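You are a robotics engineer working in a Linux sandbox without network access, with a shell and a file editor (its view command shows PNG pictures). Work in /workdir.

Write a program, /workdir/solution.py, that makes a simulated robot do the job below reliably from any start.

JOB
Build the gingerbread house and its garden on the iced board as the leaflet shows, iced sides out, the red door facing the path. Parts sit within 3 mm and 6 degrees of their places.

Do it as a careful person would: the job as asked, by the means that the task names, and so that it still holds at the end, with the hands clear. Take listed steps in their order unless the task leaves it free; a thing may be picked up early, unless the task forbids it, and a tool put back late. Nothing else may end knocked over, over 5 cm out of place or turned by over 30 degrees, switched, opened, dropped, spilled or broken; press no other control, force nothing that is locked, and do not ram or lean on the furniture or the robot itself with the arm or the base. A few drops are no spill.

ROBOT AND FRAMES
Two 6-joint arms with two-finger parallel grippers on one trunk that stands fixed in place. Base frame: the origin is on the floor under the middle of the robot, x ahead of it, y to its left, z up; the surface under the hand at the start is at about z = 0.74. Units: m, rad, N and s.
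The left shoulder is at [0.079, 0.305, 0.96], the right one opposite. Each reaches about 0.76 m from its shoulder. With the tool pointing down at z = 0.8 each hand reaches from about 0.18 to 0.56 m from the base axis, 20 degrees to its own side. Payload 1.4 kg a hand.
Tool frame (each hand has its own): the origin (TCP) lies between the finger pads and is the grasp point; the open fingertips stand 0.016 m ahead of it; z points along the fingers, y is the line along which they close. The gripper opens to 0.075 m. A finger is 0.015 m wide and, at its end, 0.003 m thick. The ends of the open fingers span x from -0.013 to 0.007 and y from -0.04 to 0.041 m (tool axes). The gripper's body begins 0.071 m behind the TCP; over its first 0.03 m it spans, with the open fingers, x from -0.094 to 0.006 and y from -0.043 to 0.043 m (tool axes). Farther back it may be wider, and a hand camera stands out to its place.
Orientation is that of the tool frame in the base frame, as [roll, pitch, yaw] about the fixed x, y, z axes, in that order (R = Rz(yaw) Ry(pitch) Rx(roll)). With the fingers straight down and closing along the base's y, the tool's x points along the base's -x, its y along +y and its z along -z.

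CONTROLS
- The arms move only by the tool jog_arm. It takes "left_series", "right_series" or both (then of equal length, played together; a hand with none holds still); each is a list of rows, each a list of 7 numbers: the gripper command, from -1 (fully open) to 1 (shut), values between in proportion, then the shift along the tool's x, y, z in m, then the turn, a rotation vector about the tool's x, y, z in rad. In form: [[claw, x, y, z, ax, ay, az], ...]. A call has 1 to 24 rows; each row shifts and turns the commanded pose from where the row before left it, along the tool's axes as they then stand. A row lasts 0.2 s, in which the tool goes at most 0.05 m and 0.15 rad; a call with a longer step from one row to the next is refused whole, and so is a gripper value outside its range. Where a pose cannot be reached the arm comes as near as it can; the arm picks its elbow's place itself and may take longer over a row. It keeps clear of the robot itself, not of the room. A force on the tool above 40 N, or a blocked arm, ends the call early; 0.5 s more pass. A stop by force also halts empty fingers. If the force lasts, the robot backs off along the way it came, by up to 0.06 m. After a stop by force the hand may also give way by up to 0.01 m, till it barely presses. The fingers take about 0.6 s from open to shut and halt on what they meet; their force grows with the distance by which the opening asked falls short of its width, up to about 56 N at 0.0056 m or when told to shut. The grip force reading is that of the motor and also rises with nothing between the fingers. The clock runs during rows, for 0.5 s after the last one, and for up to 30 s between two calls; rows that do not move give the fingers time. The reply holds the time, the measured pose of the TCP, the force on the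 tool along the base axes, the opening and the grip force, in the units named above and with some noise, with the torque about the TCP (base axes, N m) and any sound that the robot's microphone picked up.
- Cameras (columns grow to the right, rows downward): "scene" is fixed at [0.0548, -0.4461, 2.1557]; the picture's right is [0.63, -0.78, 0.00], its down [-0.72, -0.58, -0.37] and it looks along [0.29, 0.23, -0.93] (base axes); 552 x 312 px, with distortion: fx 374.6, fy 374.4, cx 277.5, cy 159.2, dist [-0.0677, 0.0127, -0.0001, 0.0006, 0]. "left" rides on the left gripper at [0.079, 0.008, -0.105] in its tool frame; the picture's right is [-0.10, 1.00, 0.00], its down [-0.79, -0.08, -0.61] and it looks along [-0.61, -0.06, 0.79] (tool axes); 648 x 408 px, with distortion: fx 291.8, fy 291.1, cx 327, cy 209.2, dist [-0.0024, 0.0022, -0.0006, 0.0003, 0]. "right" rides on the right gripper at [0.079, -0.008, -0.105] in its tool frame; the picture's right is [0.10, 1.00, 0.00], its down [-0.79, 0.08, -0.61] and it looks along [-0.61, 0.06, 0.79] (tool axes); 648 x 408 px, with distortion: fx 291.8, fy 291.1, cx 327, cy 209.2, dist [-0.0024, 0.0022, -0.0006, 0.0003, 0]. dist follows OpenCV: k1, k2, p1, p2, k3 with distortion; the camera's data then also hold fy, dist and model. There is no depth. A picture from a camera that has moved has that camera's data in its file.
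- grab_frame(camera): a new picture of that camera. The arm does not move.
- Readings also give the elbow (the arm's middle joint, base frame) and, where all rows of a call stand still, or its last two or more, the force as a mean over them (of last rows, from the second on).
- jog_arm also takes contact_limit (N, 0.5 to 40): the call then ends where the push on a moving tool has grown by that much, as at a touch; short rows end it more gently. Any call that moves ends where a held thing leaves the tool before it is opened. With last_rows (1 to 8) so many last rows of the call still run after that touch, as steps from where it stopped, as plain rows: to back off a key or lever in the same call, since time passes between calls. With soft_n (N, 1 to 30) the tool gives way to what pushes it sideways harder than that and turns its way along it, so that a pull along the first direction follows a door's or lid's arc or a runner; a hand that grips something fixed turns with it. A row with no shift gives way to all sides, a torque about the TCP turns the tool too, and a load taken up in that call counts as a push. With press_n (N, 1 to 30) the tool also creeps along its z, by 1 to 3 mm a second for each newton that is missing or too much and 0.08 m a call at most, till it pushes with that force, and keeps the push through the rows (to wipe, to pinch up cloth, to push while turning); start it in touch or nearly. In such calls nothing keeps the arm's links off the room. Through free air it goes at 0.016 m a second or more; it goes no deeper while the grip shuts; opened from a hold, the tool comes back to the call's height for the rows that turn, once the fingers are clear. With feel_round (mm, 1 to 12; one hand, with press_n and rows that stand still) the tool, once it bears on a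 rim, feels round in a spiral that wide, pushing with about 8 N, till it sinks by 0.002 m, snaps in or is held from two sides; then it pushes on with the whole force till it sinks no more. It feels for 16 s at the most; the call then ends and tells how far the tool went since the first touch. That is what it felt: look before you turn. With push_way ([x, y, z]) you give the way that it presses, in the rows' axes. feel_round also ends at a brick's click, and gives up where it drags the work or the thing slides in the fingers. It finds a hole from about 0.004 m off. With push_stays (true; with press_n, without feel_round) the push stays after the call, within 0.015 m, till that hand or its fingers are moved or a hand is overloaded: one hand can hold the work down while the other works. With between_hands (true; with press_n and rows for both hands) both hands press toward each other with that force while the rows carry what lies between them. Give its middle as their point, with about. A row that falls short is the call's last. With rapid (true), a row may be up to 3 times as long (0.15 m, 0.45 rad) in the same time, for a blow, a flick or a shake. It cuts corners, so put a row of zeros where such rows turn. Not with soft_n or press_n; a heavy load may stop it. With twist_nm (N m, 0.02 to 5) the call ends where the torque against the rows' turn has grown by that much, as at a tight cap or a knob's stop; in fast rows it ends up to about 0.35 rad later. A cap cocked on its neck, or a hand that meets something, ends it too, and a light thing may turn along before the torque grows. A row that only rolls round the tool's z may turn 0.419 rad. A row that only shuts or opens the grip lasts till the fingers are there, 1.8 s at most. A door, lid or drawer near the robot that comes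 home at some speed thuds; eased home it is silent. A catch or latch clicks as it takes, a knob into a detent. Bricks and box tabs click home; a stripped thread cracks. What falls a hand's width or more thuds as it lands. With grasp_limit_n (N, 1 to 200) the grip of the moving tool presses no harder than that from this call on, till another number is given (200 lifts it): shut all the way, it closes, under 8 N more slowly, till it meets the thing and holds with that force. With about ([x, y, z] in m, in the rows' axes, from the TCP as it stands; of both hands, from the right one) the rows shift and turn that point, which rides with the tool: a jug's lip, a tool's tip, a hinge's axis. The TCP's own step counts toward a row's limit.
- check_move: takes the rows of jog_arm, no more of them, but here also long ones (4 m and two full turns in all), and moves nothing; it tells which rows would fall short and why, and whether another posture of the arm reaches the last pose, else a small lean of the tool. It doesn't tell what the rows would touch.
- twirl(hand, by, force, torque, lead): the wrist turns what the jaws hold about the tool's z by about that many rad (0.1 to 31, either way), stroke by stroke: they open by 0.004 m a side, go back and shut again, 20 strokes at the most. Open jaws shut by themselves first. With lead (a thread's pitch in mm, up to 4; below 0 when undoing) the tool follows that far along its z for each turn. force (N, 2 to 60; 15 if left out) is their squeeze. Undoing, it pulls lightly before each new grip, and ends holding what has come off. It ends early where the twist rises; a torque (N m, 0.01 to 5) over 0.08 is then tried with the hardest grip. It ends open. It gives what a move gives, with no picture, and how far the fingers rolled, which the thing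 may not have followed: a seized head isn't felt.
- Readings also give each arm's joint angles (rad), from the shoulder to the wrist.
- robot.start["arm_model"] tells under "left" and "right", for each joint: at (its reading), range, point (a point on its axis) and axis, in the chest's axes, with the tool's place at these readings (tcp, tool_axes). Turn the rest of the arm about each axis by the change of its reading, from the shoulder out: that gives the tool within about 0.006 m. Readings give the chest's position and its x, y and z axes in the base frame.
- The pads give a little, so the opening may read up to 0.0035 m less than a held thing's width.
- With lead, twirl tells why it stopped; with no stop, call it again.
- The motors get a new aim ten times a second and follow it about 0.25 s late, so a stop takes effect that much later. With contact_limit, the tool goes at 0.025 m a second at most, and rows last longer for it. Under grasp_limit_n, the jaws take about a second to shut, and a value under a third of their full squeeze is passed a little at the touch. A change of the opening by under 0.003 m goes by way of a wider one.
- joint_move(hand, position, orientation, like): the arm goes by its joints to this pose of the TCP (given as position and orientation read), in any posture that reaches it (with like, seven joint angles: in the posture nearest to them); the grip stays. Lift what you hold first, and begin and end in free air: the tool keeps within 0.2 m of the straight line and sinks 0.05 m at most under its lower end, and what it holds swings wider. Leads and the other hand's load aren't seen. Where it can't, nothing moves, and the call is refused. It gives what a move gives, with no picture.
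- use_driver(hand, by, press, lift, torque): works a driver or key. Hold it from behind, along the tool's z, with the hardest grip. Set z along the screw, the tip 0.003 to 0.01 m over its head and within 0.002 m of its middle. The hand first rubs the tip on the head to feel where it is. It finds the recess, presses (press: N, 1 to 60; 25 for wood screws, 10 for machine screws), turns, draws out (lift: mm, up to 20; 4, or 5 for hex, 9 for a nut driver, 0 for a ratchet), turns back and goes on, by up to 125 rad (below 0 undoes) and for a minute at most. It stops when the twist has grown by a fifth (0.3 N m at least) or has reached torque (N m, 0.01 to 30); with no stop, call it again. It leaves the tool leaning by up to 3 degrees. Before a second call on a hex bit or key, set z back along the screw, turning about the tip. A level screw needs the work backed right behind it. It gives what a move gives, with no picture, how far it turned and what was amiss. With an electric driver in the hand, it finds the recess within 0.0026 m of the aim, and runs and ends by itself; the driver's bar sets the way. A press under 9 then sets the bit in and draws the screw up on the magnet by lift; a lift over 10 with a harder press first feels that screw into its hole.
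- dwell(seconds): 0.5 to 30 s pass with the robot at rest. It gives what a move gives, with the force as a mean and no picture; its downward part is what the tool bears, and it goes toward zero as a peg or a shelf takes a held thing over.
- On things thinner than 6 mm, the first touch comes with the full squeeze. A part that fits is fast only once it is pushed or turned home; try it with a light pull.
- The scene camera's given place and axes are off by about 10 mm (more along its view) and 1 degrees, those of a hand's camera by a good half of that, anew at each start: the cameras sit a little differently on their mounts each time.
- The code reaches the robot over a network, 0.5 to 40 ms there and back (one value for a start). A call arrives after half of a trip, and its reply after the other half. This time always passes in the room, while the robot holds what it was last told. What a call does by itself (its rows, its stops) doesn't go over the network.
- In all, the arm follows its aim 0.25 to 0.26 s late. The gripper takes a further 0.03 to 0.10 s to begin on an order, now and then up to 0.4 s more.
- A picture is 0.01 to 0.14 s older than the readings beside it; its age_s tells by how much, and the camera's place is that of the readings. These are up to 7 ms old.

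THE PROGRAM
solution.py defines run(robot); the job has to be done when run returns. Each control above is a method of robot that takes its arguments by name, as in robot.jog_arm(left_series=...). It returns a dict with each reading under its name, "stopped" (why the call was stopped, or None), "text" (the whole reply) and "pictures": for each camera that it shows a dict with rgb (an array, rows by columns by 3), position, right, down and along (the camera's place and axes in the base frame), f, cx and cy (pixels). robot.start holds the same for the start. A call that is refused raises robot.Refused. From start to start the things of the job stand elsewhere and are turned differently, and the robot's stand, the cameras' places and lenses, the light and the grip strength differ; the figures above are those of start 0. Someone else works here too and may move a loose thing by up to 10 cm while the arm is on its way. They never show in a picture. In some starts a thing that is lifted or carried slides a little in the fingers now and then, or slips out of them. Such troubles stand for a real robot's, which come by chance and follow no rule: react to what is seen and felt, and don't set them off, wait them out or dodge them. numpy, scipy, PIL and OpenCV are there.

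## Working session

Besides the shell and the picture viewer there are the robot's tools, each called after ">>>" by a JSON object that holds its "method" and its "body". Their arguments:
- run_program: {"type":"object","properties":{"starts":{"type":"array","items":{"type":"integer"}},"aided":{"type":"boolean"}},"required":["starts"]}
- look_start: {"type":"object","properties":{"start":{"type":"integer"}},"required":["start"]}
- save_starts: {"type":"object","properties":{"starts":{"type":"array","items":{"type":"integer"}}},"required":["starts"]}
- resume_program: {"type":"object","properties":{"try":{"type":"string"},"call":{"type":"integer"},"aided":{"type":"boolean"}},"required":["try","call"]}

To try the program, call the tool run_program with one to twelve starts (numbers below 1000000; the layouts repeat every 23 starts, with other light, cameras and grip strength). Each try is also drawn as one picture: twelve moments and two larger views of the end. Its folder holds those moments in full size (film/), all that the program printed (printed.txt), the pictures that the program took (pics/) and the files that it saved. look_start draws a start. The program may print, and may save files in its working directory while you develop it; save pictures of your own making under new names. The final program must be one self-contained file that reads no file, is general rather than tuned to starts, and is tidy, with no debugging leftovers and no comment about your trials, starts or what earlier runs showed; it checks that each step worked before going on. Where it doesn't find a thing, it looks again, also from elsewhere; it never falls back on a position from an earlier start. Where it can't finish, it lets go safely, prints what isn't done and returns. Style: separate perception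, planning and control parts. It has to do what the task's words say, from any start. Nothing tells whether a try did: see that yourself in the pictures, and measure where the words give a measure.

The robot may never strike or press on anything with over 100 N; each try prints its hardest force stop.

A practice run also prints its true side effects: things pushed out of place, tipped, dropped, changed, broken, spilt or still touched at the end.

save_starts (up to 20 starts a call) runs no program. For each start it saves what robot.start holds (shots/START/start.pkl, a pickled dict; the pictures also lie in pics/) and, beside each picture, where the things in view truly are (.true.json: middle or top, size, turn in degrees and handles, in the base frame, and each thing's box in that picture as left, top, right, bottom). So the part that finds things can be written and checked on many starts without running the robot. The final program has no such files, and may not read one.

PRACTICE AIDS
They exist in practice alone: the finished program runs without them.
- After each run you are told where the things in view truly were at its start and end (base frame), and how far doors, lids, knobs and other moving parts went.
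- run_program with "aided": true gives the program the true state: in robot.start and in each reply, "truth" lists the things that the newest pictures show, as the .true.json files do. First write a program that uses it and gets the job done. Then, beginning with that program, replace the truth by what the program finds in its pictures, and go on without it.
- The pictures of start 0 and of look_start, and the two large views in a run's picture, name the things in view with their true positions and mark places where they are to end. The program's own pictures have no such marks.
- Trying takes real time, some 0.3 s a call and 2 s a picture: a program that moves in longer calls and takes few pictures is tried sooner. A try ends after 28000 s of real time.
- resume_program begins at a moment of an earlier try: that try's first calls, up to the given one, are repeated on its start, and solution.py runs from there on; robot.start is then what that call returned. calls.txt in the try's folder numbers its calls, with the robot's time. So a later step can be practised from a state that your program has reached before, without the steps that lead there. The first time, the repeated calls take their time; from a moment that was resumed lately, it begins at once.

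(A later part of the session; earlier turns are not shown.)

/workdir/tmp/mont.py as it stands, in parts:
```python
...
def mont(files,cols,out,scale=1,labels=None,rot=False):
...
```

```bash
cd /workdir; cat src/10_geometry.py src/20_shape.py
```

```text
import itertools

import cv2
import numpy as np
from scipy.spatial.transform import Rotation

# ============================================================================
# Geometry
# ============================================================================

MM = 1e-3
DEG = np.pi / 180
TABLE_Z = 0.74


def rot(vector):
    """Rotation matrix of a rotation vector."""
    return cv2.Rodrigues(np.asarray(vector, float))[0]


def rot_vector(matrix):
    return Rotation.from_matrix(matrix).as_rotvec()


def frame(position=(0, 0, 0), rotation=None):
    pose = np.eye(4)
    pose[:3, 3] = position
    if rotation is not None:
        pose[:3, :3] = rotation
    return pose


def shift(x=0.0, y=0.0, z=0.0):
    return frame((x, y, z))


def turn(x=0.0, y=0.0, z=0.0):
    return frame(rotation=rot((x, y, z)))


def inverse(pose):
    back = pose[:3, :3].T
    return frame(-back @ pose[:3, 3], back)


def apply(pose, points):
    return np.asarray(points) @ pose[:3, :3].T + pose[:3, 3]


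def nudge(step):
    """Pose of a six-vector: shift, then rotation vector."""
    return frame(step[:3], rot(step[3:]))


def offset(a, b):
    """Six-vector that leads from pose a to pose b, in the axes of a."""
    step = inverse(a) @ b
    return np.r_[step[:3, 3], rot_vector(step[:3, :3])]


def orthonormal(matrix):
    u, _, vt = np.linalg.svd(matrix)
    return u @ vt


def heading(pose):
    return np.arctan2(pose[1, 0], pose[0, 0])


def norm(vector):
    return float(np.linalg.norm(vector))


# ============================================================================
# Shapes: faceted models, given in millimetres
# ============================================================================

PAINT = {  # colour under full light, RGB
    "dough": (170, 92, 45), "icing": (235, 228, 222), "red": (185, 35, 42),
    "green": (55, 120, 50), "yellow": (225, 175, 55), "blue": (85, 135, 190),
    "pane": (225, 190, 90), "snow": (238, 234, 230), "hole": (35, 25, 22),
    "button": (140, 100, 85), "slate": (62, 62, 68), "wood": (210, 160, 110),
    "metal": (72, 72, 72), "table": (118, 160, 138), "hidden": (90, 90, 90)}


def rectangle(x0, y0, x1, y1):
    return np.array([(x0, y0), (x1, y0), (x1, y1), (x0, y1)], float)


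def arc(x, y, rx, ry=None, start=0, stop=360, count=10):
    closed = stop - start == 360
    angle = np.linspace(start, stop, count, endpoint=not closed) * DEG
    return np.c_[x + rx * np.cos(angle), y + (ry or rx) * np.sin(angle)]


def ribbon(line, width):
    """Outline of a stroke along a polyline."""
    line = np.asarray(line, float)
    along = np.gradient(line, axis=0)
    along /= np.linalg.norm(along, axis=1, keepdims=True)
    side = along[:, ::-1] * (width / 2, -width / 2)
    return np.r_[line + side, (line - side)[::-1]]


def mirrored(half):
    """Full outline from its right half, listed from bottom to top."""
    half = np.asarray(half, float)
    return np.r_[half, (half[half[:, 0] > 0] * (-1, 1))[::-1]]


def anticlockwise(loop):
    loop = np.asarray(loop, float)
    ahead = np.roll(loop, -1, axis=0)
    area = np.sum(loop[:, 0] * ahead[:, 1] - loop[:, 1] * ahead[:, 0])
    return loop if area > 0 else loop[::-1]


class Shape:
    """Flat faces for drawing, and convex blocks for keeping clear."""

    def __init__(self):
        self.faces = []
        self.blocks = []

    def face(self, loops, paint):
        """A face; its first loop runs anticlockwise seen from outside."""
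        self.faces.append(([np.asarray(loop, float) * MM for loop in loops], paint))

    def loft(self, rings, paint, caps=True):
        """Skin over rings of points; paint may depend on ring and corner."""
        for level, (low, high) in enumerate(zip(rings, rings[1:])):
            for i in range(len(low)):
                j = (i + 1) % len(low)
                colour = paint(level, i) if callable(paint) else paint
                self.face([[low[i], low[j], high[j], high[i]]], colour)
        if caps:
            colour = paint(0, 0) if callable(paint) else paint
            self.face([rings[0][::-1]], colour)
            self.face([rings[-1]], colour)

    def box(self, low, high, paint, solid=True):
        outline = rectangle(low[0], low[1], high[0], high[1])
        self.loft([lying(outline, low[2]), lying(outline, high[2])], paint)
        if solid:
            self.block(low, high)

    def block(self, low, high, lean=0.0):
        """A box to keep clear of, leaning about the y axis."""
        low, high = np.array(low) * MM, np.array(high) * MM
        self.blocks.append((turn(y=lean) @ frame((low + high) / 2), (high - low) / 2))

    def panel(self, outline, holes=()):
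        """A biscuit that stands in the x-z plane; its iced side faces -y."""
        loops = [anticlockwise(outline)] + [anticlockwise(h)[::-1] for h in holes]
        for loop in loops:
            self.loft([standing(loop, THICK / 2), standing(loop, -THICK / 2)], "dough", caps=False)
        self.face([standing(loop, -THICK / 2) for loop in loops], "dough")
        self.face([standing(loop, THICK / 2)[::-1] for loop in loops], "dough")

    def ice(self, outline, paint, height=0.6):
        self.face([standing(anticlockwise(outline), -THICK / 2 - height)], paint)

    def pipe(self, line, paint="icing", width=2.0):
        self.ice(ribbon(line, width), paint)

    def finish(self):
        """Pack the faces into arrays."""
        starts, ends, owners, normals, centres = [], [], [], [], []
        for index, (loops, _) in enumerate(self.faces):
            for loop in loops:
                starts.append(loop)
                ends.append(np.roll(loop, -1, axis=0))
                owners.append(np.full(len(loop), index))
            normal = np.cross(loops[0], np.roll(loops[0], -1, axis=0)).sum(axis=0)
            normals.append(normal / (norm(normal) + 1e-15))
            centres.append(loops[0].mean(axis=0))
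        self.starts, self.ends = np.concatenate(starts), np.concatenate(ends)
        self.owners = np.concatenate(owners)
        self.normals, self.centres = np.array(normals), np.array(centres)
        self.paints = np.array([list(PAINT).index(paint) for _, paint in self.faces])
        return self


def lying(outline, z):
    return np.c_[outline, np.full(len(outline), float(z))]


def standing(outline, y):
    return np.c_[outline[:, 0], np.full(len(outline), float(y)), outline[:, 1]]


class Body:
    """A thing in a tree of poses."""

    def __init__(self, name, shape=None, parent=None, local=None):
        self.name, self.shape, self.parent = name, shape, parent
        self.local = np.eye(4) if local is None else local

    @property
    def pose(self):
        return self.local if self.parent is None else self.parent.pose @ self.local

    def rides_on(self, other):
        return self is other or (self.parent is not None and self.parent.rides_on(other))

    def attach(self, parent):
        """Hang the body on another parent without moving it."""
        pose = self.pose
        self.parent = parent
        self.local = pose if parent is None else inverse(parent.pose) @ pose
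```

```bash
cd /workdir; cat src/40_vision.py
```

```text
# ============================================================================
# Perception: draw the model, and move it until its edges meet the picture's
# ============================================================================

NEAR = 0.01
HIDDEN = list(PAINT).index("hidden")
TABLE = list(PAINT).index("table")
COLOURS = np.array(list(PAINT.values()), np.float32)


def spread(counts):
    """For runs of the given lengths: each item's run, and its place in it."""
    run = np.repeat(np.arange(len(counts)), counts)
    return run, np.arange(len(run)) - (np.cumsum(counts) - counts)[run]


def clip_near(starts, ends, owners):
    """Cut the faces' edges off at the camera's near plane."""
    keep = (starts[:, 2] > NEAR) | (ends[:, 2] > NEAR)
    starts, ends, owners = starts[keep], ends[keep], owners[keep]
    swap = (starts[:, 2] <= NEAR)[:, None]
    starts, ends = np.where(swap, ends, starts), np.where(swap, starts, ends)
    cut = np.flatnonzero(ends[:, 2] <= NEAR)
    if len(cut) == 0:
        return starts, ends, owners
    a, b = starts[cut], ends[cut]
    ends[cut] = a + (b - a) * ((NEAR - a[:, 2]) / (b[:, 2] - a[:, 2]))[:, None]
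    anchor = np.zeros((owners.max() + 1, 3))
    anchor[owners[cut]] = ends[cut]
    return np.r_[starts, ends[cut]], np.r_[ends, anchor[owners[cut]]], np.r_[owners, owners[cut]]


def rasterise(starts, ends, owners, planes, lens, size):
    """Index of the nearest face at each pixel; face 0 is the backdrop."""
    width, height = size
    starts, ends, owners = clip_near(starts, ends, owners)
    a, b = (p[:, :2] / p[:, 2:] * lens[:2] + lens[2:] for p in (starts, ends))
    top = np.clip(np.ceil(np.minimum(a[:, 1], b[:, 1])), 0, height).astype(int)
    bottom = np.clip(np.ceil(np.maximum(a[:, 1], b[:, 1])), 0, height).astype(int)
    edge, step = spread(bottom - top)
    row, a, b = top[edge] + step, a[edge], b[edge]
    cross = a[:, 0] + (row - a[:, 1]) / (b[:, 1] - a[:, 1]) * (b[:, 0] - a[:, 0])
    column = np.clip(np.ceil(cross), 0, width).astype(np.int64)
    order = np.sort((owners[edge].astype(np.int64) << 24) | (row << 12) | column)
    face, row, left = order[::2] >> 24, (order[::2] >> 12) & 4095, order[::2] & 4095
    length = (order[1::2] & 4095) - left
    plane = planes[face]
    nearness = (plane[:, 0] * (left - lens[2]) / lens[0]
                + plane[:, 1] * (row - lens[3]) / lens[1] + plane[:, 2])
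    first = ((np.clip(nearness, 0, 200) * 2 ** 30).astype(np.int64) << 16) | face
    slope = (np.clip(plane[:, 0] / lens[0], -200, 200) * 2 ** 30).astype(np.int64) << 16
    before = np.cumsum(length) - length
    count = np.arange(length.sum())
    keys = np.repeat(first - slope * before, length) + np.repeat(slope, length) * count
    buffer = np.zeros(width * height, np.int64)
    np.maximum.at(buffer, np.repeat(row * width + left - before, length) + count, keys)
    return (buffer & 65535).astype(np.int32).reshape(height, width)


def scaled_lens(lens, scale):
    return np.r_[lens[:2] * scale, (lens[2:] + 0.5) * scale - 0.5]


class Drawing:
    """The bodies as a camera would see them, drawn at twice the resolution."""

    def __init__(self, view, shrink):
        to_camera = inverse(view.camera.pose)
        self.lens = scaled_lens(view.lens, 1 / shrink)
        self.size = (view.size[0] // shrink, view.size[1] // shrink)
        up = to_camera[:3, 2]
        planes = [[up / (up @ apply(to_camera, (0, 0, TABLE_Z)))]]
        paints, bodies, rises = [[TABLE]], [[-1]], [[1.0]]
        starts, ends, owners, total = [], [], [], 1
        for index, body in enumerate(view.bodies):
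            shape, pose = body.shape, to_camera @ body.pose
            normals = shape.normals @ pose[:3, :3].T
            reach = np.sum(normals * apply(pose, shape.centres), axis=1)
            shown = (reach < -1e-5)[shape.owners]
            starts.append(apply(pose, shape.starts[shown]))
            ends.append(apply(pose, shape.ends[shown]))
            owners.append(shape.owners[shown] + total)
            planes.append(normals / np.minimum(reach, -1e-5)[:, None])
            paints.append(shape.paints)
            bodies.append(np.full(len(reach), index))
            rises.append(normals @ up)
            total += len(reach)
        self.planes, self.paints, self.bodies, self.rises = map(
            np.concatenate, (planes, paints, bodies, rises))
        self.faces = rasterise(
            *map(np.concatenate, (starts, ends, owners)), self.planes,
            scaled_lens(self.lens, 2), (2 * self.size[0], 2 * self.size[1]))

    def paint(self, photo, learn):
        """Colour the faces; with learn, as their insides look in the photo."""
        light = np.interp(self.rises, (-1, 0, 1), (0.35, 0.62, 1.0))
        colours = COLOURS[self.paints] * light[:, None]
        if learn:
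            faces = self.faces.astype(np.float32)
            kernel = np.ones((7, 7), np.uint8)
            inside = (cv2.erode(faces, kernel) == cv2.dilate(faces, kernel))[::2, ::2]
            face, seen = self.faces[::2, ::2][inside], photo[inside]
            area = np.bincount(face, minlength=len(colours))[:, None]
            sums = np.stack([np.bincount(face, seen[:, c], len(colours)) for c in range(3)], 1)
            weight = np.sqrt(area) * (self.paints != HIDDEN)[:, None]
            gain = (((sums / np.maximum(area, 1) * weight).sum(axis=0) + 1)
                    / ((colours * weight).sum(axis=0) + 1))
            colours = colours * np.clip(gain, 0.5, 1.6)
            trust = np.where(np.abs(sums - area * colours).max(axis=1, keepdims=True)
                             < 90 * area, 1.0, 0.0)
            colours = (sums * trust + 4 * colours) / (area * trust + 4)
        picture = colours.astype(np.float32)[self.faces]
        return cv2.resize(picture, self.size, interpolation=cv2.INTER_AREA)

    def nearest_face(self, pixels, normals):
        """The face in front at each edge pixel, and its point in the camera's axes."""
        rays = np.c_[(pixels - self.lens[2:]) / self.lens[:2], np.ones(len(pixels))]
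        best, face = np.full(len(pixels), 0.2), np.zeros(len(pixels), int)
        for side in (-1.0, 0.0, 1.0):
            fine = np.rint((pixels + side * normals) * 2 + 0.5).astype(int)
            here = self.faces[fine[:, 1], fine[:, 0]]
            nearness = np.sum(self.planes[here] * (rays + np.c_[
                side * normals / self.lens[:2], np.zeros(len(pixels))]), axis=1)
            closer = (nearness > best) & (here > 0)
            best, face = np.where(closer, nearness, best), np.where(closer, here, face)
        return face, rays / best[:, None]


class View:
    """A picture freed of distortion, with its camera and the bodies it may show."""

    def __init__(self, picture, camera, bodies):
        self.camera, self.bodies = camera, list(bodies)
        self.lens = np.array([picture["f"], picture.get("fy", picture["f"]),
                              picture["cx"], picture["cy"]], float)
        fx, fy, cx, cy = self.lens
        matrix = np.array([[fx, 0, cx], [0, fy, cy], [0, 0, 1]])
        rgb = np.asarray(picture["rgb"], np.float32)
        self.size = (rgb.shape[1], rgb.shape[0])
        maps = cv2.initUndistortRectifyMap(
            matrix, np.asarray(picture.get("dist", np.zeros(5)), float), None, matrix,
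            self.size, cv2.CV_32FC1)
        self.photo = cv2.remap(rgb, *maps, cv2.INTER_CUBIC, borderMode=cv2.BORDER_REPLICATE)

    def shrunk(self, shrink):
        size = (self.size[0] // shrink, self.size[1] // shrink)
        return cv2.resize(self.photo[:size[1] * shrink, :size[0] * shrink], size,
                          interpolation=cv2.INTER_AREA)

    def project(self, points):
        seen = apply(inverse(self.camera.pose), points)
        return seen[..., :2] / np.maximum(seen[..., 2:], NEAR) * self.lens[:2] + self.lens[2:]


def edge_pixels(picture, allowed):
    """Ridge pixels of the colour gradient, thinned out, with their normals."""
    gx, gy = (cv2.Sobel(picture, cv2.CV_32F, dx, 1 - dx, scale=0.125) for dx in (1, 0))
    xx, xy, yy = (cv2.transform(g, np.ones((1, 3))) for g in (gx * gx, gx * gy, gy * gy))
    strength = np.sqrt(xx + yy)
    rows, columns = np.nonzero((strength > 7) & allowed)
    xx, xy, yy = (cv2.blur(g, (3, 3))[rows, columns] for g in (xx, xy, yy))
    angle = 0.5 * np.arctan2(2 * xy, xx - yy)
    normals = np.c_[np.cos(angle), np.sin(angle)]
    dx, dy = np.rint(normals).astype(int).T
    here = strength[rows, columns]
    keep = ((here >= strength[rows + dy, columns + dx]) & (here > strength[rows - dy, columns - dx])
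            & (np.hypot(xx - yy, 2 * xy) > 0.6 * (xx + yy)))
    rows, columns, normals = rows[keep], columns[keep], normals[keep]
    pick = np.unique((rows // 3) * 1000 + columns // 3, return_index=True)[1]
    return np.c_[columns[pick], rows[pick]].astype(float), normals[pick]


def slopes(picture, pixels, normals, reach):
    """Colour gradient along each normal, in steps of half a pixel."""
    along = np.arange(-2 * reach - 1, 2 * reach + 2) / 2
    total = 0
    for side in (-0.8, 0.8):
        base = pixels + side * normals[:, ::-1] * (1, -1)
        grid = (base[:, None] + along[None, :, None] * normals[:, None]).astype(np.float32)
        total = total + cv2.remap(picture, grid, None, cv2.INTER_LINEAR,
                                  borderMode=cv2.BORDER_REPLICATE)
    return (total[:, 2:] - total[:, :-2]) / 2


class Edges:
    """Model edges in one view, each with its likeness to the photo along its normal."""

    WINDOW = 3

    def __init__(self, view, wanted, shrink, reach, learn):
        drawing, photo = Drawing(view, shrink), view.shrunk(shrink)
        model = cv2.GaussianBlur(drawing.paint(photo, learn), (0, 0), 0.9)
        photo = cv2.GaussianBlur(photo, (0, 0), 0.6)
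        is_wanted = np.array([body in wanted for body in view.bodies] + [False])
        coarse = drawing.faces[::2, ::2]
        allowed = cv2.dilate(is_wanted[drawing.bodies][coarse].astype(np.uint8), np.ones((3, 3))) > 0
        allowed &= cv2.dilate((drawing.paints == HIDDEN)[coarse].astype(np.uint8), np.ones((7, 7))) == 0
        allowed[:4], allowed[-4:], allowed[:, :4], allowed[:, -4:] = False, False, False, False
        pixels, normals = edge_pixels(model, allowed)
        face, points = drawing.nearest_face(pixels, normals)
        keep = is_wanted[drawing.bodies[face]]
        self.view, self.shrink, self.reach, self.lens = view, shrink, reach, drawing.lens
        self.pixels, self.normals, self.points = pixels[keep], normals[keep], points[keep]
        self.bodies = drawing.bodies[face[keep]]
        self.likeness = np.zeros((0, 4 * reach + 1))
        if len(self.pixels):
            self.likeness = self.compare(model, photo)

    def compare(self, model, photo):
        pattern = slopes(model, self.pixels, self.normals, self.WINDOW)
        seen = slopes(photo, self.pixels, self.normals, self.WINDOW + self.reach)
        taper = np.hanning(pattern.shape[1] + 4)[2:-2].astype(np.float32)
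        windows = np.lib.stride_tricks.sliding_window_view
        product = np.einsum("nsck,nkc->ns", windows(seen, len(taper), axis=1),
                            pattern * taper[:, None])
        own = (np.sum(pattern ** 2, axis=2) @ taper)[:, None]
        other = windows(np.sum(seen ** 2, axis=2), len(taper), axis=1) @ taper
        return product / np.sqrt(own * (other + 0.06 * own + 20))

    def jacobian(self, free):
        """Shift of each edge along its normal for a nudge of each free body."""
        x, y, z = self.points.T
        nx, ny = (self.normals * self.lens[:2]).T
        pull = np.c_[nx / z, ny / z, -(nx * x + ny * y) / z ** 2]
        camera, columns = self.view.camera, []
        for body in free:
            carried = np.array([other.rides_on(body) for other in self.view.bodies], float)
            sign = carried[self.bodies] - camera.rides_on(body)
            to_body = inverse(body.pose) @ camera.pose
            force = pull @ to_body[:3, :3].T * sign[:, None]
            columns += [force, np.cross(apply(to_body, self.points), force)]
        return np.hstack(columns)

    def agreement(self):
        """For each body, the number of its edges and the share found in place."""
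        middle = 2 * self.reach
        found = self.likeness[:, middle - 2:middle + 3].max(axis=1) > 0.7
        return {self.view.bodies[i]: (int(np.sum(self.bodies == i)), found[self.bodies == i].mean())
                for i in np.unique(self.bodies)}


class Prior:
    """What is known of a body's local pose: a mean, and a covariance about it."""

    def __init__(self, mean, covariance):
        covariance = np.asarray(covariance, float)
        self.mean = mean.copy()
        self.covariance = covariance if covariance.ndim == 2 else np.diag(covariance ** 2)

    @property
    def sigma(self):
        return np.sqrt(np.diag(self.covariance))


def best_guess(merit, jacobian, centre, covariance, reach):
    """Among draws from the prior, the nudge that puts most edges on their like."""
    rng = np.random.default_rng(0)
    root = np.linalg.cholesky(covariance)
    soft = cv2.GaussianBlur(cv2.dilate(merit.astype(np.float32), np.ones((1, 3))), (9, 1), 1.6)
    soft = np.pad(soft - 0.7 * soft.mean(axis=1, keepdims=True), ((0, 0), (1, 1)))
    rows = np.arange(len(merit))[:, None]
    best = np.zeros(len(centre))
    for scale in (1.0, 1.0, 0.5, 0.3, 0.15):
        draws = best + scale * rng.standard_normal((300, len(centre)))
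        draws[0] = best
        moves = jacobian @ (centre + draws @ root.T).T
        index = np.clip(np.rint(2 * (moves + reach)).astype(int) + 1, 0, soft.shape[1] - 1)
        best = draws[np.argmax(soft[rows, index].sum(axis=0) - 0.5 * np.sum(draws ** 2, axis=1))]
    return centre + root @ best


def solve_step(edge_sets, priors, search):
    """One nudge of all free bodies; returns it with its covariance."""
    free = list(priors)
    covariance = np.zeros((6 * len(free),) * 2)
    for i, body in enumerate(free):
        covariance[6 * i:6 * i + 6, 6 * i:6 * i + 6] = priors[body].covariance
    centre = np.concatenate([offset(body.local, priors[body].mean) for body in free])
    information = np.linalg.inv(covariance)
    jacobian = np.vstack([edges.jacobian(free) for edges in edge_sets])
    likeness = np.vstack([edges.likeness for edges in edge_sets])
    if len(likeness) < 5:
        return centre, covariance
    reach = edge_sets[0].reach
    merit = np.clip(likeness, 0, 1) ** 3
    step = best_guess(merit, jacobian, centre, covariance, reach) if search else 0 * centre
    before, here, after = likeness[:, :-2], likeness[:, 1:-1], likeness[:, 2:]
    peak = np.where((here > before) & (here >= after) & (here > 0.5), merit[:, 1:-1], 0)
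    place = (np.arange(1, likeness.shape[1] - 1) - 2 * reach
             + 0.5 * (after - before) / np.maximum(2 * here - before - after, 1e-6)) / 2
    rows = np.arange(len(likeness))
    for width in (3.0, 2.2, 1.6, 1.2, 1.0, 0.8, 0.8):
        miss = place - (jacobian @ step)[:, None]
        weights = peak / (1 + (miss / width) ** 2) ** 2
        choice = weights.argmax(axis=1)
        weight = weights[rows, choice] / 0.7 ** 2
        hessian = information + (jacobian * weight[:, None]).T @ jacobian
        step = np.linalg.solve(hessian, information @ centre
                               + jacobian.T @ (weight * np.where(weight > 0, place[rows, choice], 0)))
    return step, np.linalg.inv(hessian)


# Stages of a fit: shrink factor, reach in pixels, search, learn the colours.
ROUGH = ((4, 12, True, False), (2, 6, False, False), (1, 4, False, True), (1, 3, False, True))
NORMAL = ((2, 8, True, False), (1, 4, False, True), (1, 3, False, True))
FINE = ((1, 5, False, True), (1, 3, False, True))


class Fit:
    """Moves the free bodies until the wanted ones match all the views."""

    def __init__(self, views, wanted, priors, stages=NORMAL):
        self.views, self.free = views, list(priors)
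        for shrink, reach, search, learn in stages:
            self.edges = [Edges(view, wanted, shrink, reach, learn) for view in views]
            step, self.covariance = solve_step(self.edges, priors, search)
            for body, part in zip(self.free, step.reshape(-1, 6)):
                body.local = body.local @ nudge(part)

    def posterior(self, body):
        i = 6 * self.free.index(body)
        return Prior(body.local, self.covariance[i:i + 6, i:i + 6])

    def agreement(self, body, view=None):
        """Number of the body's edges in sight, and the share of them that was found."""
        seen = [edges.agreement().get(body, (0, 0)) for edges in self.edges
                if view in (None, edges.view)]
        count = sum(n for n, _ in seen)
        return count, sum(n * share for n, share in seen) / max(count, 1)
```

```bash
cd /workdir; cat dev/base.py dev/ex3.py dev/kit0.py dev/eng.py
```

```text
import numpy as np, cv2, pickle, time
from scipy.spatial.transform import Rotation as Rot
def T_of(R,p):
    T=np.eye(4);T[:3,:3]=R;T[:3,3]=p;return T
def inv(T):
    return T_of(T[:3,:3].T,-T[:3,:3].T@T[:3,3])
def rv(v): return Rot.from_rotvec(v).as_matrix()
def Rz(a): return rv([0,0,a])
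def Ry(a): return rv([0,a,0])
def Rx(a): return rv([a,0,0])
def logR(R): return Rot.from_matrix(R).as_rotvec()
DOWN=np.diag([-1.,1,-1])
def pose(r,h): return T_of(Rot.from_euler('xyz',r[h+'_orientation']).as_matrix(),r[h+'_position'])
def campose(p): 
    R=np.array([p['right'],p['down'],p['along']]).T
    u,_,vt=np.linalg.svd(R)
    return T_of(u@vt,p['position'])
def Kmat(p): return np.array([[p['f'],0,p['cx']],[0,p['fy'],p['cy']],[0,0,1.]])
def ray_plane(p,uv,z,T=None):
    T=campose(p) if T is None else T
    n=cv2.undistortPoints(np.array(uv,float).reshape(-1,1,2),Kmat(p),np.array(p['dist'],float)).reshape(-1,2)
    d=np.c_[n,np.ones(len(n))]@T[:3,:3].T
    return T[:3,3]+d*((z-T[2,3])/d[:,2:3])
class Kin:
    def __init__(s,start,h):
        m=start['arm_model'][h];i=[0,1,3,4,5,6];c=np.array(start['chest position'])
        s.q0=np.array(m['at'])[i];s.lim=np.array(m['range'])[i]
        s.pt=np.array(m['point'])[i]+c;s.ax=np.array(m['axis'])[i];s.ax/=np.linalg.norm(s.ax,axis=1)[:,None]
        R=np.array(m['tool_axes']).T;u,_,vt=np.linalg.svd(R)
        s.T0=T_of(u@vt,np.array(m['tcp'])+c)
    def fk(s,q,jac=False):
        T=np.eye(4);A=[];P=[]
        for k in range(6):
            A.append(T[:3,:3]@s.ax[k]);P.append(T[:3,:3]@s.pt[k]+T[:3,3])
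            R=rv(s.ax[k]*(q[k]-s.q0[k]));T=T@T_of(R,s.pt[k]-R@s.pt[k])
        T=T@s.T0
        if not jac: return T
        A=np.array(A);P=np.array(P)
        return T,np.r_[np.cross(A,T[:3,3]-P).T,A.T],P
    def ik(s,G,q):
        q=np.array(q,float)
        for it in range(60):
            T,J,_=s.fk(q,True)
            e=np.r_[G[:3,3]-T[:3,3],0.3*logR(G[:3,:3]@T[:3,:3].T)]
            if np.abs(e).max()<1e-5: break
            J=J*np.array([1,1,1,.3,.3,.3])[:,None]
            dq=J.T@np.linalg.solve(J@J.T+1e-4*np.eye(6),e)
            dq*=min(1,0.4/np.abs(dq).max())
            q=np.clip(q+dq,s.lim[:,0],s.lim[:,1])
        return q,np.linalg.norm(e)
def joints(r,h): return np.array(r[h+'_joint angles'])[[0,1,3,4,5,6]]
def rows_between(A,B,g,ds=0.045,da=0.14,nmin=1):
    w=logR(A[:3,:3].T@B[:3,:3]);d=B[:3,3]-A[:3,3]
    n=max(nmin,int(np.ceil(max(np.linalg.norm(d)/ds,np.linalg.norm(w)/da))))
    rows=[];R=A[:3,:3]
    for k in range(n):
        rows.append([g]+list(map(float,R.T@d/n))+list(map(float,w/n)));R=R@rv(w/n)
    return rows
SIDE={'left':1,'right':-1}
QLO=np.array([-2.58,-1.535,0.035,-1.535,0.035,-2.059]);QHI=np.array([3.019,2.059,3.054,1.535,3.106,2.059])
def fk(q,h,links=False):
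    s=SIDE[h]
    R=Rz(-s*q[0]);p0=np.array([.06,s*.3,.96])+R@[.02,0,0]
    R=R@Ry(q[1]);p1=p0+R@[0,0,.264]
    R=R@Ry(q[2]-np.pi/2);p2=p1+R@[.245,0,.06]
    R=R@Ry(q[3]);p3=p2+R@[.074,0,0]
    R=R@Rz(s*(q[4]-np.pi/2))@Rx(-s*q[5]);p=p3+R@[.1663,0,-.044]
    T=T_of(R@Ry(np.pi/2),p)
    return (T,[p0,p1,p2,p3]) if links else T
def ik(T,h):
    "returns q, margin (rad) ; margin<0 unreachable"
    s=SIDE[h];x,z=T[:3,0],T[:3,2]
    W=T[:3,3]-.1663*z-.044*x-[.06,s*.3,.96]
    a=np.arctan2(W[1],W[0]);Ra=Rz(a)
    W=Ra.T@W;z=Ra.T@z;x=Ra.T@x
    pitch=np.arctan2(-z[2],z[0])
    px,pz=W[0]-.02-.074*np.cos(pitch),W[2]+.074*np.sin(pitch)
    L1,L2=.264,np.hypot(.245,.06);b=np.arctan2(.06,.245)
    d=np.hypot(px,pz);c=(d*d-L1*L1-L2*L2)/(2*L1*L2)
    e=np.arccos(np.clip(c,-1,1))
    q2=np.arctan2(px,pz)-np.arctan2(L2*np.sin(e),L1+L2*np.cos(e))
    q3=e+b
    q4=pitch-(q2+q3-np.pi/2)
    yaw=np.arcsin(np.clip(z[1],-1,1))
    v=(Ry(pitch)@Rz(yaw)).T@(-x)
    roll=np.arctan2(-v[1],v[2])
    q=np.array([-s*a,q2,q3,q4,np.pi/2+s*yaw,-s*roll])
    m=min((q-QLO).min(),(QHI-q).min(),(e-0.25) if c<1 else -0.25-(c-1)*5)
    return q,m
np.set_printoptions(precision=4,suppress=True,linewidth=170)
def look(tgt,az,el,dist,off=15):
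    az,el=np.radians(az),np.radians(el)
    d=np.array([np.cos(az)*np.cos(el),np.sin(az)*np.cos(el),-np.sin(el)])
    c=np.array(tgt)-d*dist
    pitch=np.pi/2-el+np.radians(off-37.7)
    R=Rz(az)@Ry(-pitch)@DOWN
    return T_of(R,c-R@np.array([0.079,0,-0.105]))
class Bot:
    def __init__(s,robot):
        s.robot=robot;s.r=robot.start;s.cmd={h:pose(s.r,h) for h in SIDE};s.g={h:-1 for h in SIDE};s.log=[];s.pics=[]
    def send(s,h,poses,still=0,**kw):
        rows=[];A=s.cmd[h]
        for G in poses: rows+=rows_between(A,G,s.g[h]);A=G
        rows+=[[s.g[h],0,0,0,0,0,0]]*still
        while rows:
            s.r=s.robot.jog_arm(**{h+'_series':rows[:24]},**kw);rows=rows[24:]
            if s.r['stopped']: print('STOP',s.r['text']);break
        s.cmd[h]=A;s.log.append((h,A,s.r))
        P=pose(s.r,h);e=inv(A)@P
        if np.linalg.norm(e[:3,3])>0.02 or np.linalg.norm(logR(e[:3,:3]))>0.07: print('OFF',e,s.r['text'])
        return s.r
    def travel(s,h,G,zmin=0.0,still=1):
        q0=ik(s.cmd[h],h)[0];q1,m=ik(G,h);assert m>0,(G,q1,m)
        n=int(np.ceil(max(np.abs(q1-q0).max()/0.08,1)))
        P=[fk(q0+(q1-q0)*k/n,h) for k in range(1,n+1)]
        return s.send(h,P,still)
    def snap(s,h,tag=''):
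        p=s.robot.grab_frame(camera=h)['pictures'][h];s.pics.append(dict(h=h,pic=p,r=s.r,tag=tag));return p
    def save(s): pickle.dump((s.log,s.pics),open('log.pkl','wb'))
def plan():
    L=[]
    b=[0.505,-0.1,0.766]
    for az,el,dist in ((0,55,0.26),(20,60,0.24),(45,60,0.24),(80,62,0.24),(-30,55,0.24)): L.append(('right',look(b,az,el,dist,8)))
    for p in ((0.45,-0.05),(0.45,-0.15),(0.51,-0.1),(0.56,-0.1)):
        for az,el in ((0,55),(60,48)): L.append(('right',look([*p,0.766],az,el,0.17)))
    L.append(('right',look([0.45,-0.25,0.8],0,50,0.25)))
    gr=np.array([0.478,-0.435]);a=np.radians(-8);ex=np.array([np.cos(a),np.sin(a)]);ey=np.array([-ex[1],ex[0]])
    for dx,dy in ((-0.05,0.05),(0,0.05),(0,-0.04),(-0.05,-0.04)):
        p=gr+ex*dx+ey*dy
        for az,el,dist in ((-8,25,0.19),(-8,55,0.19),(-45,48,0.19)): L.append(('right',look([*p,0.79],az,el,dist)))
    for az,el,dist in ((-8,66,0.23),(-50,60,0.22),(-95,55,0.22),(30,60,0.22),(70,55,0.22)):
        L.append(('right',look([*gr,0.77],az,el,dist)))
    for h,G in L: print(G[:3,3],ik(G,h)[1])
    return [(h,G) for h,G in L if ik(G,h)[1]>0.02]
def run(robot):
    B=Bot(robot)
    for h,G in plan():
        B.travel(h,G);B.snap(h)
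    B.travel('right',T_of(Ry(-0.2)@DOWN,[0.3,-0.35,0.9]))
    B.travel('left',T_of(Ry(-0.2)@DOWN,[0.27,0.25,0.9]))
    for g in (-1,-0.3,0.4,0.8,1):
        for h in SIDE:
            B.g[h]=g;B.send(h,[],5);B.snap(h,'fingers');print(g,B.r[h+'_grip_width'],B.r[h+'_finger_force'])
    B.g['left']=0.4;B.g['right']=-1
    B.travel('left',T_of(DOWN,[0.3,0.06,0.92]))
    B.travel('right',look([0.3,0.06,0.97],90,10,0.3,10));B.snap('right','grip')
    B.travel('left',T_of(Rz(-np.pi/2)@DOWN,[0.3,0.06,0.92]));B.snap('right','grip')
    B.travel('left',T_of(Rz(-np.pi/4)@DOWN,[0.3,0.06,0.92]));B.snap('right','grip')
    B.travel('left',T_of(DOWN,[0.3,0.3,0.95]))
    rng=np.random.default_rng(0)
    G0=T_of(Rz(0.3)@Ry(-0.6)@DOWN,[0.52,-0.12,0.86])
    B.travel('right',G0);q0=ik(G0,'right')[0];dq=np.zeros(6);v=np.zeros(6)
    for k in range(100):
        flip=rng.random(6)<0.12
        v=np.where(flip|(v==0),rng.choice([-1,1],6)*rng.uniform(0.001,0.008,6),v)
        v=np.where(np.abs(dq+v)>0.04,-v,v);dq+=v
        B.send('right',[fk(q0+dq,'right')])
    B.send('right',[],5);B.send('right',[],5)
    B.save()
THICK=7.0
D=dict(base_x=137,base_y=122,base_h=12,top_x=130,top_y=115,top_h=24.5,round=2.0,
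  g_front=-10,g_back=70,g_len=25,slot_w=4.6,tree_x=91,tree_y=-50,tree_len=9,fence_x=60,fence_y=-100,fence_len=19,cane_x=35,cane_y=-59,cane_r=4.5,
  b_y0=-26,b_dy=-16,b_x=3,b_r=5.5,b_h=0.6,
  f_x=6.5,f_z0=13,f_i0=0.7,f_o0=3.2,f_b0=-7,f_z1=-18,f_o1=8.2,f_b1=-33,f_z2=-60,f_o2=25.3,f_i2=4.6,f_z3=-69,f_b2=-61,
  p_x=145,p_y=75,p_h=18,r_x=120,r_y=75,r_h=18)
def board_shape(D):
    s=Shape();h=D['top_h'];r=D['round']
    s.box((-D['base_x'],-D['base_y'],-h),(D['base_x'],D['base_y'],D['base_h']-h),'slate')
    R=lambda i:rectangle(-D['top_x']+i,-D['top_y']+i,D['top_x']-i,D['top_y']-i)
    s.loft([lying(R(0),D['base_h']-h),lying(R(0),-r),lying(R(r),0)],'snow')
    w=D['slot_w']
    S=[(0,D['g_front'],D['g_len']),(0,D['g_back'],D['g_len'])]
    for k in (-1,1):
        S+=[(k*D['tree_x'],D['tree_y'],D['tree_len']),(k*D['fence_x'],D['fence_y'],D['fence_len'])]
        s.face([lying(arc(k*D['cane_x'],D['cane_y'],D['cane_r'],count=14),0.05)],'hole')
    for x,y,l in S: s.face([lying(rectangle(x-l,y-w,x+l,y+w),0.05)],'hole')
    for k in range(6): s.face([lying(arc(D['b_x']*(-1 if k%2 else 1)*D.get('bs',1),D['b_y0']+k*D['b_dy'],D['b_r'],count=14),D['b_h'])],'button')
    return s.finish()
def rack_shape(x,y,h):
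    s=Shape();s.box((-x,-y,-h),(x,y,0),'wood');return s.finish()
def finger_shape(D,side,paint='metal'):
    s=Shape();rings=[]
    inner=lambda z:np.interp(z,(D['f_z2'],D['f_z0']),(D['f_i2'],D['f_i0']))
    outer=lambda z:np.interp(z,(D['f_z2'],D['f_z1'],D['f_z0']),(D['f_o2'],D['f_o1'],D['f_o0']))
    for z,b in ((D['f_z3'],-94),(D['f_z2'],-94),(-49,-88),(-38,D['f_b2']),(D['f_z1'],D['f_b1']),(D['f_z0'],D['f_b0'])):
        y=sorted((side*inner(z),side*outer(z)))
        rings.append(lying(rectangle(b,y[0],D['f_x'],y[1]),z))
    s.loft(rings,paint)
    s.box((-94,min(-34*side,28*side),-77),(7,max(-34*side,28*side),D['f_z3']+1),'hidden')
    return s.finish()
def palm_shape():
    s=Shape();s.box((-94,-48,-101),(7,48,-75),'hidden');return s.finish()
import pickle,time,sys,glob,json
for f in ('src/10_geometry.py','src/20_shape.py','src/40_vision.py','dev/kit0.py'): exec(open('/workdir/'+f).read())
np.set_printoptions(precision=2,suppress=True,linewidth=170)
sys.path.insert(0,'/workdir/dev');sys.path.insert(0,'/workdir/tmp')
from mont import mont
def rpose(r,h): return frame(r[h+'_position'],Rotation.from_euler('xyz',r[h+'_orientation']).as_matrix())
def cpose(p): return frame(p['position'],orthonormal(np.array([p['right'],p['down'],p['along']]).T))
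def overlay(e,s=2):
    v=e.view;I=cv2.resize(np.clip(v.photo,0,255).astype(np.uint8)[:,:,::-1],None,fx=s,fy=s,interpolation=cv2.INTER_CUBIC)
    m=2*e.reach;ok=e.likeness[:,m-2:m+3].max(1)>0.7
    for p,o in zip(e.pixels,ok):
        q=(p+.5)*s*e.shrink-.5
        cv2.circle(I,(int(q[0]*8),int(q[1]*8)),6*s//2,(0,255,0) if o else (255,0,255),-1,cv2.LINE_AA,3)
    return np.ascontiguousarray(I[::-1,::-1])
def synth(v,learn=True):
    return np.clip(Drawing(v,1).paint(v.photo,learn),0,255).astype(np.uint8)[::-1,::-1,::-1].copy()
def handrig(D,T,M,w,paint='metal'):
    tool=Body('tool',palm_shape(),None,T.copy());cam=Body('cam',None,tool,M.copy())
    F=[Body('f',finger_shape(D,s,paint),tool,shift(y=s*w/2)) for s in (1,-1)]
    return tool,cam,F
def peak_near(L,reach,centre=0,width=1.5):
    before,here,after=L[:,:-2],L[:,1:-1],L[:,2:]
    peak=np.where((here>before)&(here>=after)&(here>0.5),np.clip(here,0,1)**3,0)
    place=(np.arange(1,L.shape[1]-1)-2*reach+0.5*(after-before)/np.maximum(2*here-before-after,1e-6))/2
    w=peak/(1+((place-np.reshape(centre,(-1,1)))/width)**2)**2
    c=w.argmax(1);r=np.arange(len(L))
    return np.where(w[r,c]>0,place[r,c],0),w[r,c]
def bundle(views,wanted,priors,D,names,build,iters=3,reach=5,dsig=3.0,delta=0.5,verbose=True,w0=3):
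    D0=dict(D)
    flat=lambda v:cv2.GaussianBlur(Drawing(v,1).paint(v.photo,False),(0,0),0.9)
    for it in range(iters):
        build(D)
        E=[Edges(v,wanted,1,reach,True) for v in views]
        views=[e.view for e in E if len(e.pixels)];E=[e for e in E if len(e.pixels)]
        free=list(priors)
        J=np.vstack([e.jacobian(free) for e in E]);L=np.vstack([e.likeness for e in E])
        if it%2==0 or True:
            M0=[flat(v) for v in views];cols=[]
            for n in names:
                D[n]+=delta;build(D);c=[]
                for e,m in zip(E,M0):
                    m1=flat(e.view)
                    if np.abs(m1-m).max()<1: c.append(np.zeros(len(e.pixels)));continue
                    a=peak_near(e.compare(m,m1),reach)[0]-peak_near(e.compare(m,m),reach)[0]
                    c.append(np.clip(a,-2.5,2.5)/delta)
                D[n]-=delta;cols.append(np.concatenate(c))
            build(D)
        if names: J=np.c_[J,np.array(cols).T]
        info=np.zeros((J.shape[1],)*2)
        for i,b in enumerate(free): info[6*i:6*i+6,6*i:6*i+6]=np.linalg.inv(priors[b].covariance)
        for i in range(len(names)): info[6*len(free)+i,6*len(free)+i]=1/dsig**2
        centre=np.r_[np.concatenate([offset(b.local,priors[b].mean) for b in free]),[D0[n]-D[n] for n in names]]
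        step=0*centre
        for width in (w0,w0,2,1.5,1,1):
            y,w=peak_near(L,reach,J@step,width);w=w/0.5
            H=info+(J*w[:,None]).T@J
            step=np.linalg.solve(H,info@centre+J.T@(w*y))
        for i,b in enumerate(free): b.local=b.local@nudge(step[6*i:6*i+6])
        for i,n in enumerate(names): D[n]+=step[6*len(free)+i]
        r=y-J@step;sg=np.sqrt(np.diag(np.linalg.inv(H)))[6*len(free):]
        if verbose: print('it',it,'n',len(y),'inl %.2f rms %.3f'%((w>0.5).mean(),np.sqrt((w*r*r).sum()/w.sum())),flush=True)
    build(D)
    if verbose: print(', '.join('%s=%.2f(%.2f)'%(n,D[n],s) for n,s in zip(names,sg)))
    return E
def ortho(v,body,x0,x1,z0,z1,y=-3.5,s=8,grid=10,gamma=0.75):
    X,Z=np.meshgrid(np.arange(x0,x1,1/s),np.arange(z1,z0,-1/s))
    uv=v.project(apply(body.pose,np.stack([X,X*0+y,Z],-1)*MM)).astype(np.float32)
    I=cv2.remap(v.photo,uv,None,cv2.INTER_CUBIC)
    I=(255*(np.clip(I,0,255)/255)**gamma).astype(np.uint8)[:,:,::-1].copy()
    for x in range(-(-x0//grid)*grid,x1,grid):
        for z in range(-(-z0//grid)*grid,z1+1,grid): cv2.circle(I,(int((x-x0)*s),int((z1-z)*s)),1,(255,255,0),-1)
        cv2.putText(I,str(x),(int((x-x0)*s)-10,10),0,0.35,(0,255,255))
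    for z in range(-(-z0//grid)*grid,z1,grid): cv2.putText(I,str(z),(0,int((z1-z)*s)+4),0,0.35,(0,255,255))
    return I
def plain(outline,holes=()):
    s=Shape();s.panel(outline,holes);return s.finish()
def rackpose(x,y,yaw,h=0.758): return shift(x,y,h)@turn(z=yaw*DEG)
```

```bash
cd /workdir; ls runs/004_start2 runs/004_start2/* runs/005_start2 runs/006_start2 | head -120; cat tmp/t.py; cat tmp/mont.py; cat dev/plot.py dev/view.py; cat shots/2/pics/000_scene.true.json | head -c 5000
```

```text
runs/004_start2/calls.txt
runs/004_start2/film.png
runs/004_start2/log.pkl
runs/004_start2/printed.txt
runs/004_start2/solution.py

runs/004_start2:
calls.txt
film
film.png
log.pkl
pics
printed.txt
solution.py

runs/004_start2/film:
00_0s.png
01_0s.png
02_5s.png
03_5s.png
04_5s.png
05_11s.png
06_11s.png
07_17s.png
08_17s.png
09_17s.png
10_21s.png
11_21s.png

runs/004_start2/pics:
000_left.json
000_left.png
000_right.json
000_right.png
000_scene.json
000_scene.png
003_right.json
003_right.png
005_right.json
005_right.png
008_right.json
008_right.png
010_right.json
010_right.png
012_right.json
012_right.png
014_right.json
014_right.png
017_right.json
017_right.png
019_right.json
019_right.png
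021_right.json
021_right.png
023_right.json
023_right.png
025_right.json
025_right.png
028_right.json
028_right.png
030_right.json
030_right.png
032_right.json
032_right.png
034_right.json
034_right.png
036_right.json
036_right.png

runs/005_start2:
calls.txt
film
film.png
log.pkl
pics
printed.txt
solution.py

runs/006_start2:
calls.txt
film
film.png
log.pkl
pics
printed.txt
solution.py
exec(open('/workdir/dev/eng.py').read())
pics=[r['pictures']['left'] for r in pickle.load(open('runs/005_start2/log.pkl','rb')) if 'left' in r['pictures']]
rack=Body('rack',rack_shape(145,75,18),None,rackpose(.475,.254,-79))
B=lambda n,sh,x,y:Body(n,sh,rack,shift(x*MM,y*MM,0))
gab=plain(mirrored([(25,-11),(25,0),(58,0),(58,50),(50,56),(50,30),(42,30),(42,66),(30,78),(36,86),(27,95),(20,88),(0,108)]))
wall=plain(rectangle(-56,-12,56,46));roof=plain(rectangle(-62,-12,62,76))
P=[B('door',gab,-71,54),B('win',gab,71,54),B('w1',wall,-71,-54),B('w2',wall,71,-54),B('r1',roof,-71,0),B('r2',roof,71,0)]
st=pickle.load(open('shots/2/start.pkl','rb'));M0=inverse(rpose(st,'left'))@cpose(st['pictures']['left'])
V={};O=[]
for k in (19,0,2,4,7,9,11,6,13):
    p=pics[k];T=cpose(p)@inverse(M0)
    tool,cam,F=handrig(D,T,M0,0.075,'hidden')
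    v=View(p,cam,[rack,tool]+F+P)
    pr={tool:Prior(T,[.005]*3+[.04]*3)}
    f=Fit([v],[rack]+P,pr,ROUGH);print(k,offset(T,tool.local)*1e3,f.agreement(rack));V[k]=v;O.append(overlay(f.edges[0],1))
s=6
a=np.hstack([ortho(V[4],P[0],-65,65,-10,115,s=s),ortho(V[11],P[1],-65,65,-10,115,s=s)])
b=np.hstack([ortho(V[0],P[2],-65,65,-10,80,s=s),ortho(V[9],P[5],-65,65,-10,80,s=s)])
cv2.imwrite('tmp/a.png',np.vstack([a,b]))
mont(O,3,'tmp/b.png',0.7)
import sys,cv2,numpy as np
def mont(files,cols,out,scale=1,labels=None,rot=False):
    ims=[cv2.imread(f) if isinstance(f,str) else f for f in files]
    if rot: ims=[np.ascontiguousarray(i[::-1,::-1]) for i in ims]
    ims=[cv2.resize(i,None,fx=scale,fy=scale,interpolation=cv2.INTER_CUBIC if scale>1 else cv2.INTER_AREA) for i in ims]
    h=max(i.shape[0] for i in ims);w=max(i.shape[1] for i in ims)
    rows=(len(ims)+cols-1)//cols
    M=np.zeros((rows*h,cols*w,3),np.uint8)
    for k,i in enumerate(ims):
        r,c=divmod(k,cols);M[r*h:r*h+i.shape[0],c*w:c*w+i.shape[1]]=i
        if labels: cv2.putText(M,str(labels[k]),(c*w+4,r*h+16),0,0.55,(0,255,255),2)
    cv2.imwrite(out,M)
if __name__=='__main__':
    mont(sys.argv[4:],int(sys.argv[2]),sys.argv[1],float(sys.argv[3]),[f.split('/')[-1][:-4] for f in sys.argv[4:]])
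import numpy as np,cv2
COL=[(200,80,0),(0,120,255),(0,150,0),(0,0,200),(150,0,150),(0,0,0)]
def panel(series,w=700,h=170,title='',lines=True):
    I=np.full((h,w,3),255,np.uint8)
    S=[(np.arange(len(s)),np.asarray(s)) if not isinstance(s,tuple) else (np.asarray(s[0]),np.asarray(s[1])) for s in series]
    x0=min(s[0].min() for s in S);x1=max(s[0].max() for s in S);y0=min(s[1].min() for s in S);y1=max(s[1].max() for s in S)
    f=lambda x,y:(int(55+(x-x0)/(x1-x0+1e-12)*(w-65)),int(h-14-(y-y0)/(y1-y0+1e-12)*(h-24)))
    for y in np.linspace(y0,y1,5):
        cv2.line(I,f(x0,y),f(x1,y),(225,225,225));cv2.putText(I,'%.3g'%y,(0,f(x0,y)[1]+4),0,0.38,(0,0,0))
    for x in np.linspace(x0,x1,5): cv2.putText(I,'%.3g'%x,(f(x,y0)[0]-15,h-2),0,0.38,(0,0,0))
    for k,(X,Y) in enumerate(S):
        P=[f(x,y) for x,y in zip(X,Y)]
        if lines: cv2.polylines(I,[np.array(P)],False,COL[k%6],1,cv2.LINE_AA)
        for p in P: cv2.circle(I,p,2,COL[k%6],-1)
    cv2.putText(I,title,(60,12),0,0.45,(0,0,0))
    return I
def grid(P,cols,out):
    while len(P)%cols: P.append(P[0]*0+255)
    cv2.imwrite(out,np.vstack([np.hstack(P[i:i+cols]) for i in range(0,len(P),cols)]))
import numpy as np,cv2
def zoom(img,x0,y0,x1,y1,s=3,step=20,gamma=1.0,flip=True):
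    "img rgb; coordinates are in the upright (flipped) picture"
    i=img[::-1,::-1] if flip else img
    i=(255*(i[y0:y1,x0:x1,::-1]/255.)**gamma).astype(np.uint8)
    i=cv2.resize(i,None,fx=s,fy=s,interpolation=cv2.INTER_CUBIC)
    for x in range(-(-x0//step)*step,x1,step):
        for y in range(-(-y0//step)*step,y1,step):
            cv2.circle(i,(int((x-x0+.5)*s),int((y-y0+.5)*s)),1,(255,0,255),-1)
        cv2.putText(i,str(x),(int((x-x0)*s)-10,10),0,0.35,(0,255,255))
    for y in range(-(-y0//step)*step,y1,step): cv2.putText(i,str(y),(0,int((y-y0)*s)+5),0,0.35,(0,255,255))
    return i
{"time_s": 0.0, "things": [{"name": "gingerbread door gable", "centre": [0.514, 0.335, 0.806], "size": [0.116, 0.007, 0.119], "yaw": -79.0, "tilt": 0, "foot_top_z": [0.747, 0.866], "box": [118, 114, 164, 131]}, {"name": "gingerbread window gable", "centre": [0.542, 0.195, 0.806], "size": [0.116, 0.007, 0.119], "yaw": -79.0, "tilt": 0, "foot_top_z": [0.747, 0.866], "box": [168, 107, 213, 124]}, {"name": "gingerbread side wall", "centre": [0.408, 0.313, 0.775], "size": [0.112, 0.007, 0.058], "yaw": -79.0, "tilt": 0, "foot_top_z": [0.746, 0.804], "box": [121, 156, 167, 167]}, {"name": "gingerbread side wall", "centre": [0.436, 0.174, 0.775], "size": [0.112, 0.007, 0.058], "yaw": -79.0, "tilt": 0, "foot_top_z": [0.746, 0.804], "box": [172, 149, 216, 160]}, {"name": "gingerbread roof panel", "centre": [0.461, 0.324, 0.79], "size": [0.124, 0.007, 0.088], "yaw": -79.0, "tilt": 0, "foot_top_z": [0.746, 0.834], "box": [114, 134, 167, 148]}, {"name": "gingerbread roof panel", "centre": [0.489, 0.185, 0.79], "size": [0.124, 0.007, 0.088], "yaw": -79.0, "tilt": 0, "foot_top_z": [0.746, 0.834], "box": [166, 127, 216, 142]}, {"name": "peppermint stick", "centre": [0.53, -0.442, 0.771], "size": [0.011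, 0.011, 0.12], "yaw": -8.0, "tilt": 90, "foot_top_z": [0.766, 0.777], "box": [393, 132, 435, 144]}, {"name": "tall gingerbread tree", "centre": [0.49, -0.358, 0.791], "size": [0.052, 0.007, 0.089], "yaw": -98.0, "tilt": 0, "foot_top_z": [0.747, 0.836], "box": [374, 142, 394, 153]}, {"name": "small gingerbread tree", "centre": [0.481, -0.432, 0.781], "size": [0.042, 0.007, 0.069], "yaw": -98.0, "tilt": 0, "foot_top_z": [0.747, 0.816], "box": [402, 150, 417, 158]}, {"name": "gingerbread fence", "centre": [0.437, -0.349, 0.769], "size": [0.06, 0.007, 0.044], "yaw": -98.0, "tilt": 0, "foot_top_z": [0.747, 0.791], "box": [370, 163, 393, 171]}, {"name": "gingerbread fence", "centre": [0.427, -0.427, 0.769], "size": [0.06, 0.007, 0.044], "yaw": -98.0, "tilt": 0, "foot_top_z": [0.747, 0.791], "box": [397, 168, 421, 177]}, {"name": "candy cane", "centre": [0.418, -0.491, 0.784], "size": [0.03, 0.008, 0.077], "yaw": -98.0, "tilt": 2, "foot_top_z": [0.745, 0.824], "box": [425, 173, 442, 179]}, {"name": "candy cane", "centre": [0.47, -0.508, 0.784], "size": [0.03, 0.008, 0.077], "yaw": -98.0, "tilt": 2, "foot_top_z": [0.745, 0.824], "box": [430, 154, 448, 161]}, {"name": "wall panel rack", "centre": [0.475, 0.254, 0.749], "size": [0.29, 0.15, 0.018], "yaw": -79.0, "tilt": 0, "foot_top_z": [0.74, 0.758], "box": [120, 111, 223, 175]}, {"name": "garden piece rack", "centre": [0.478, -0.435, 0.755], "size": [0.24, 0.15, 0.031], "yaw": -98.0, "tilt": 0, "foot_top_z": [0.74, 0.771], "box": [364, 124, 454, 191]}]}
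```

View /workdir/start0/pics/000_scene.png

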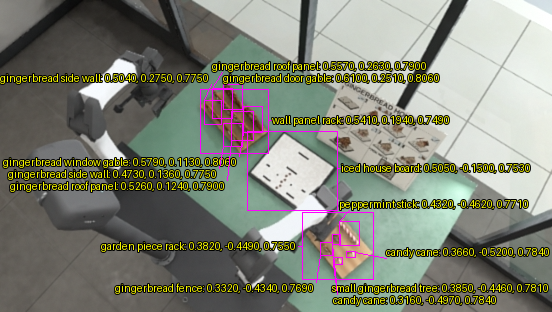

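```bash
cd /workdir; python3 -c "
import sys;sys.path.insert(0,'tmp')
from mont import mont
import glob
f=sorted(glob.glob('runs/004_start2/pics/0*_right.png'))[1:]
mont(f,4,'tmp/c.png',0.6,[x[-13:-10] for x in f],rot=True)
"
```

```text
(no output)
```

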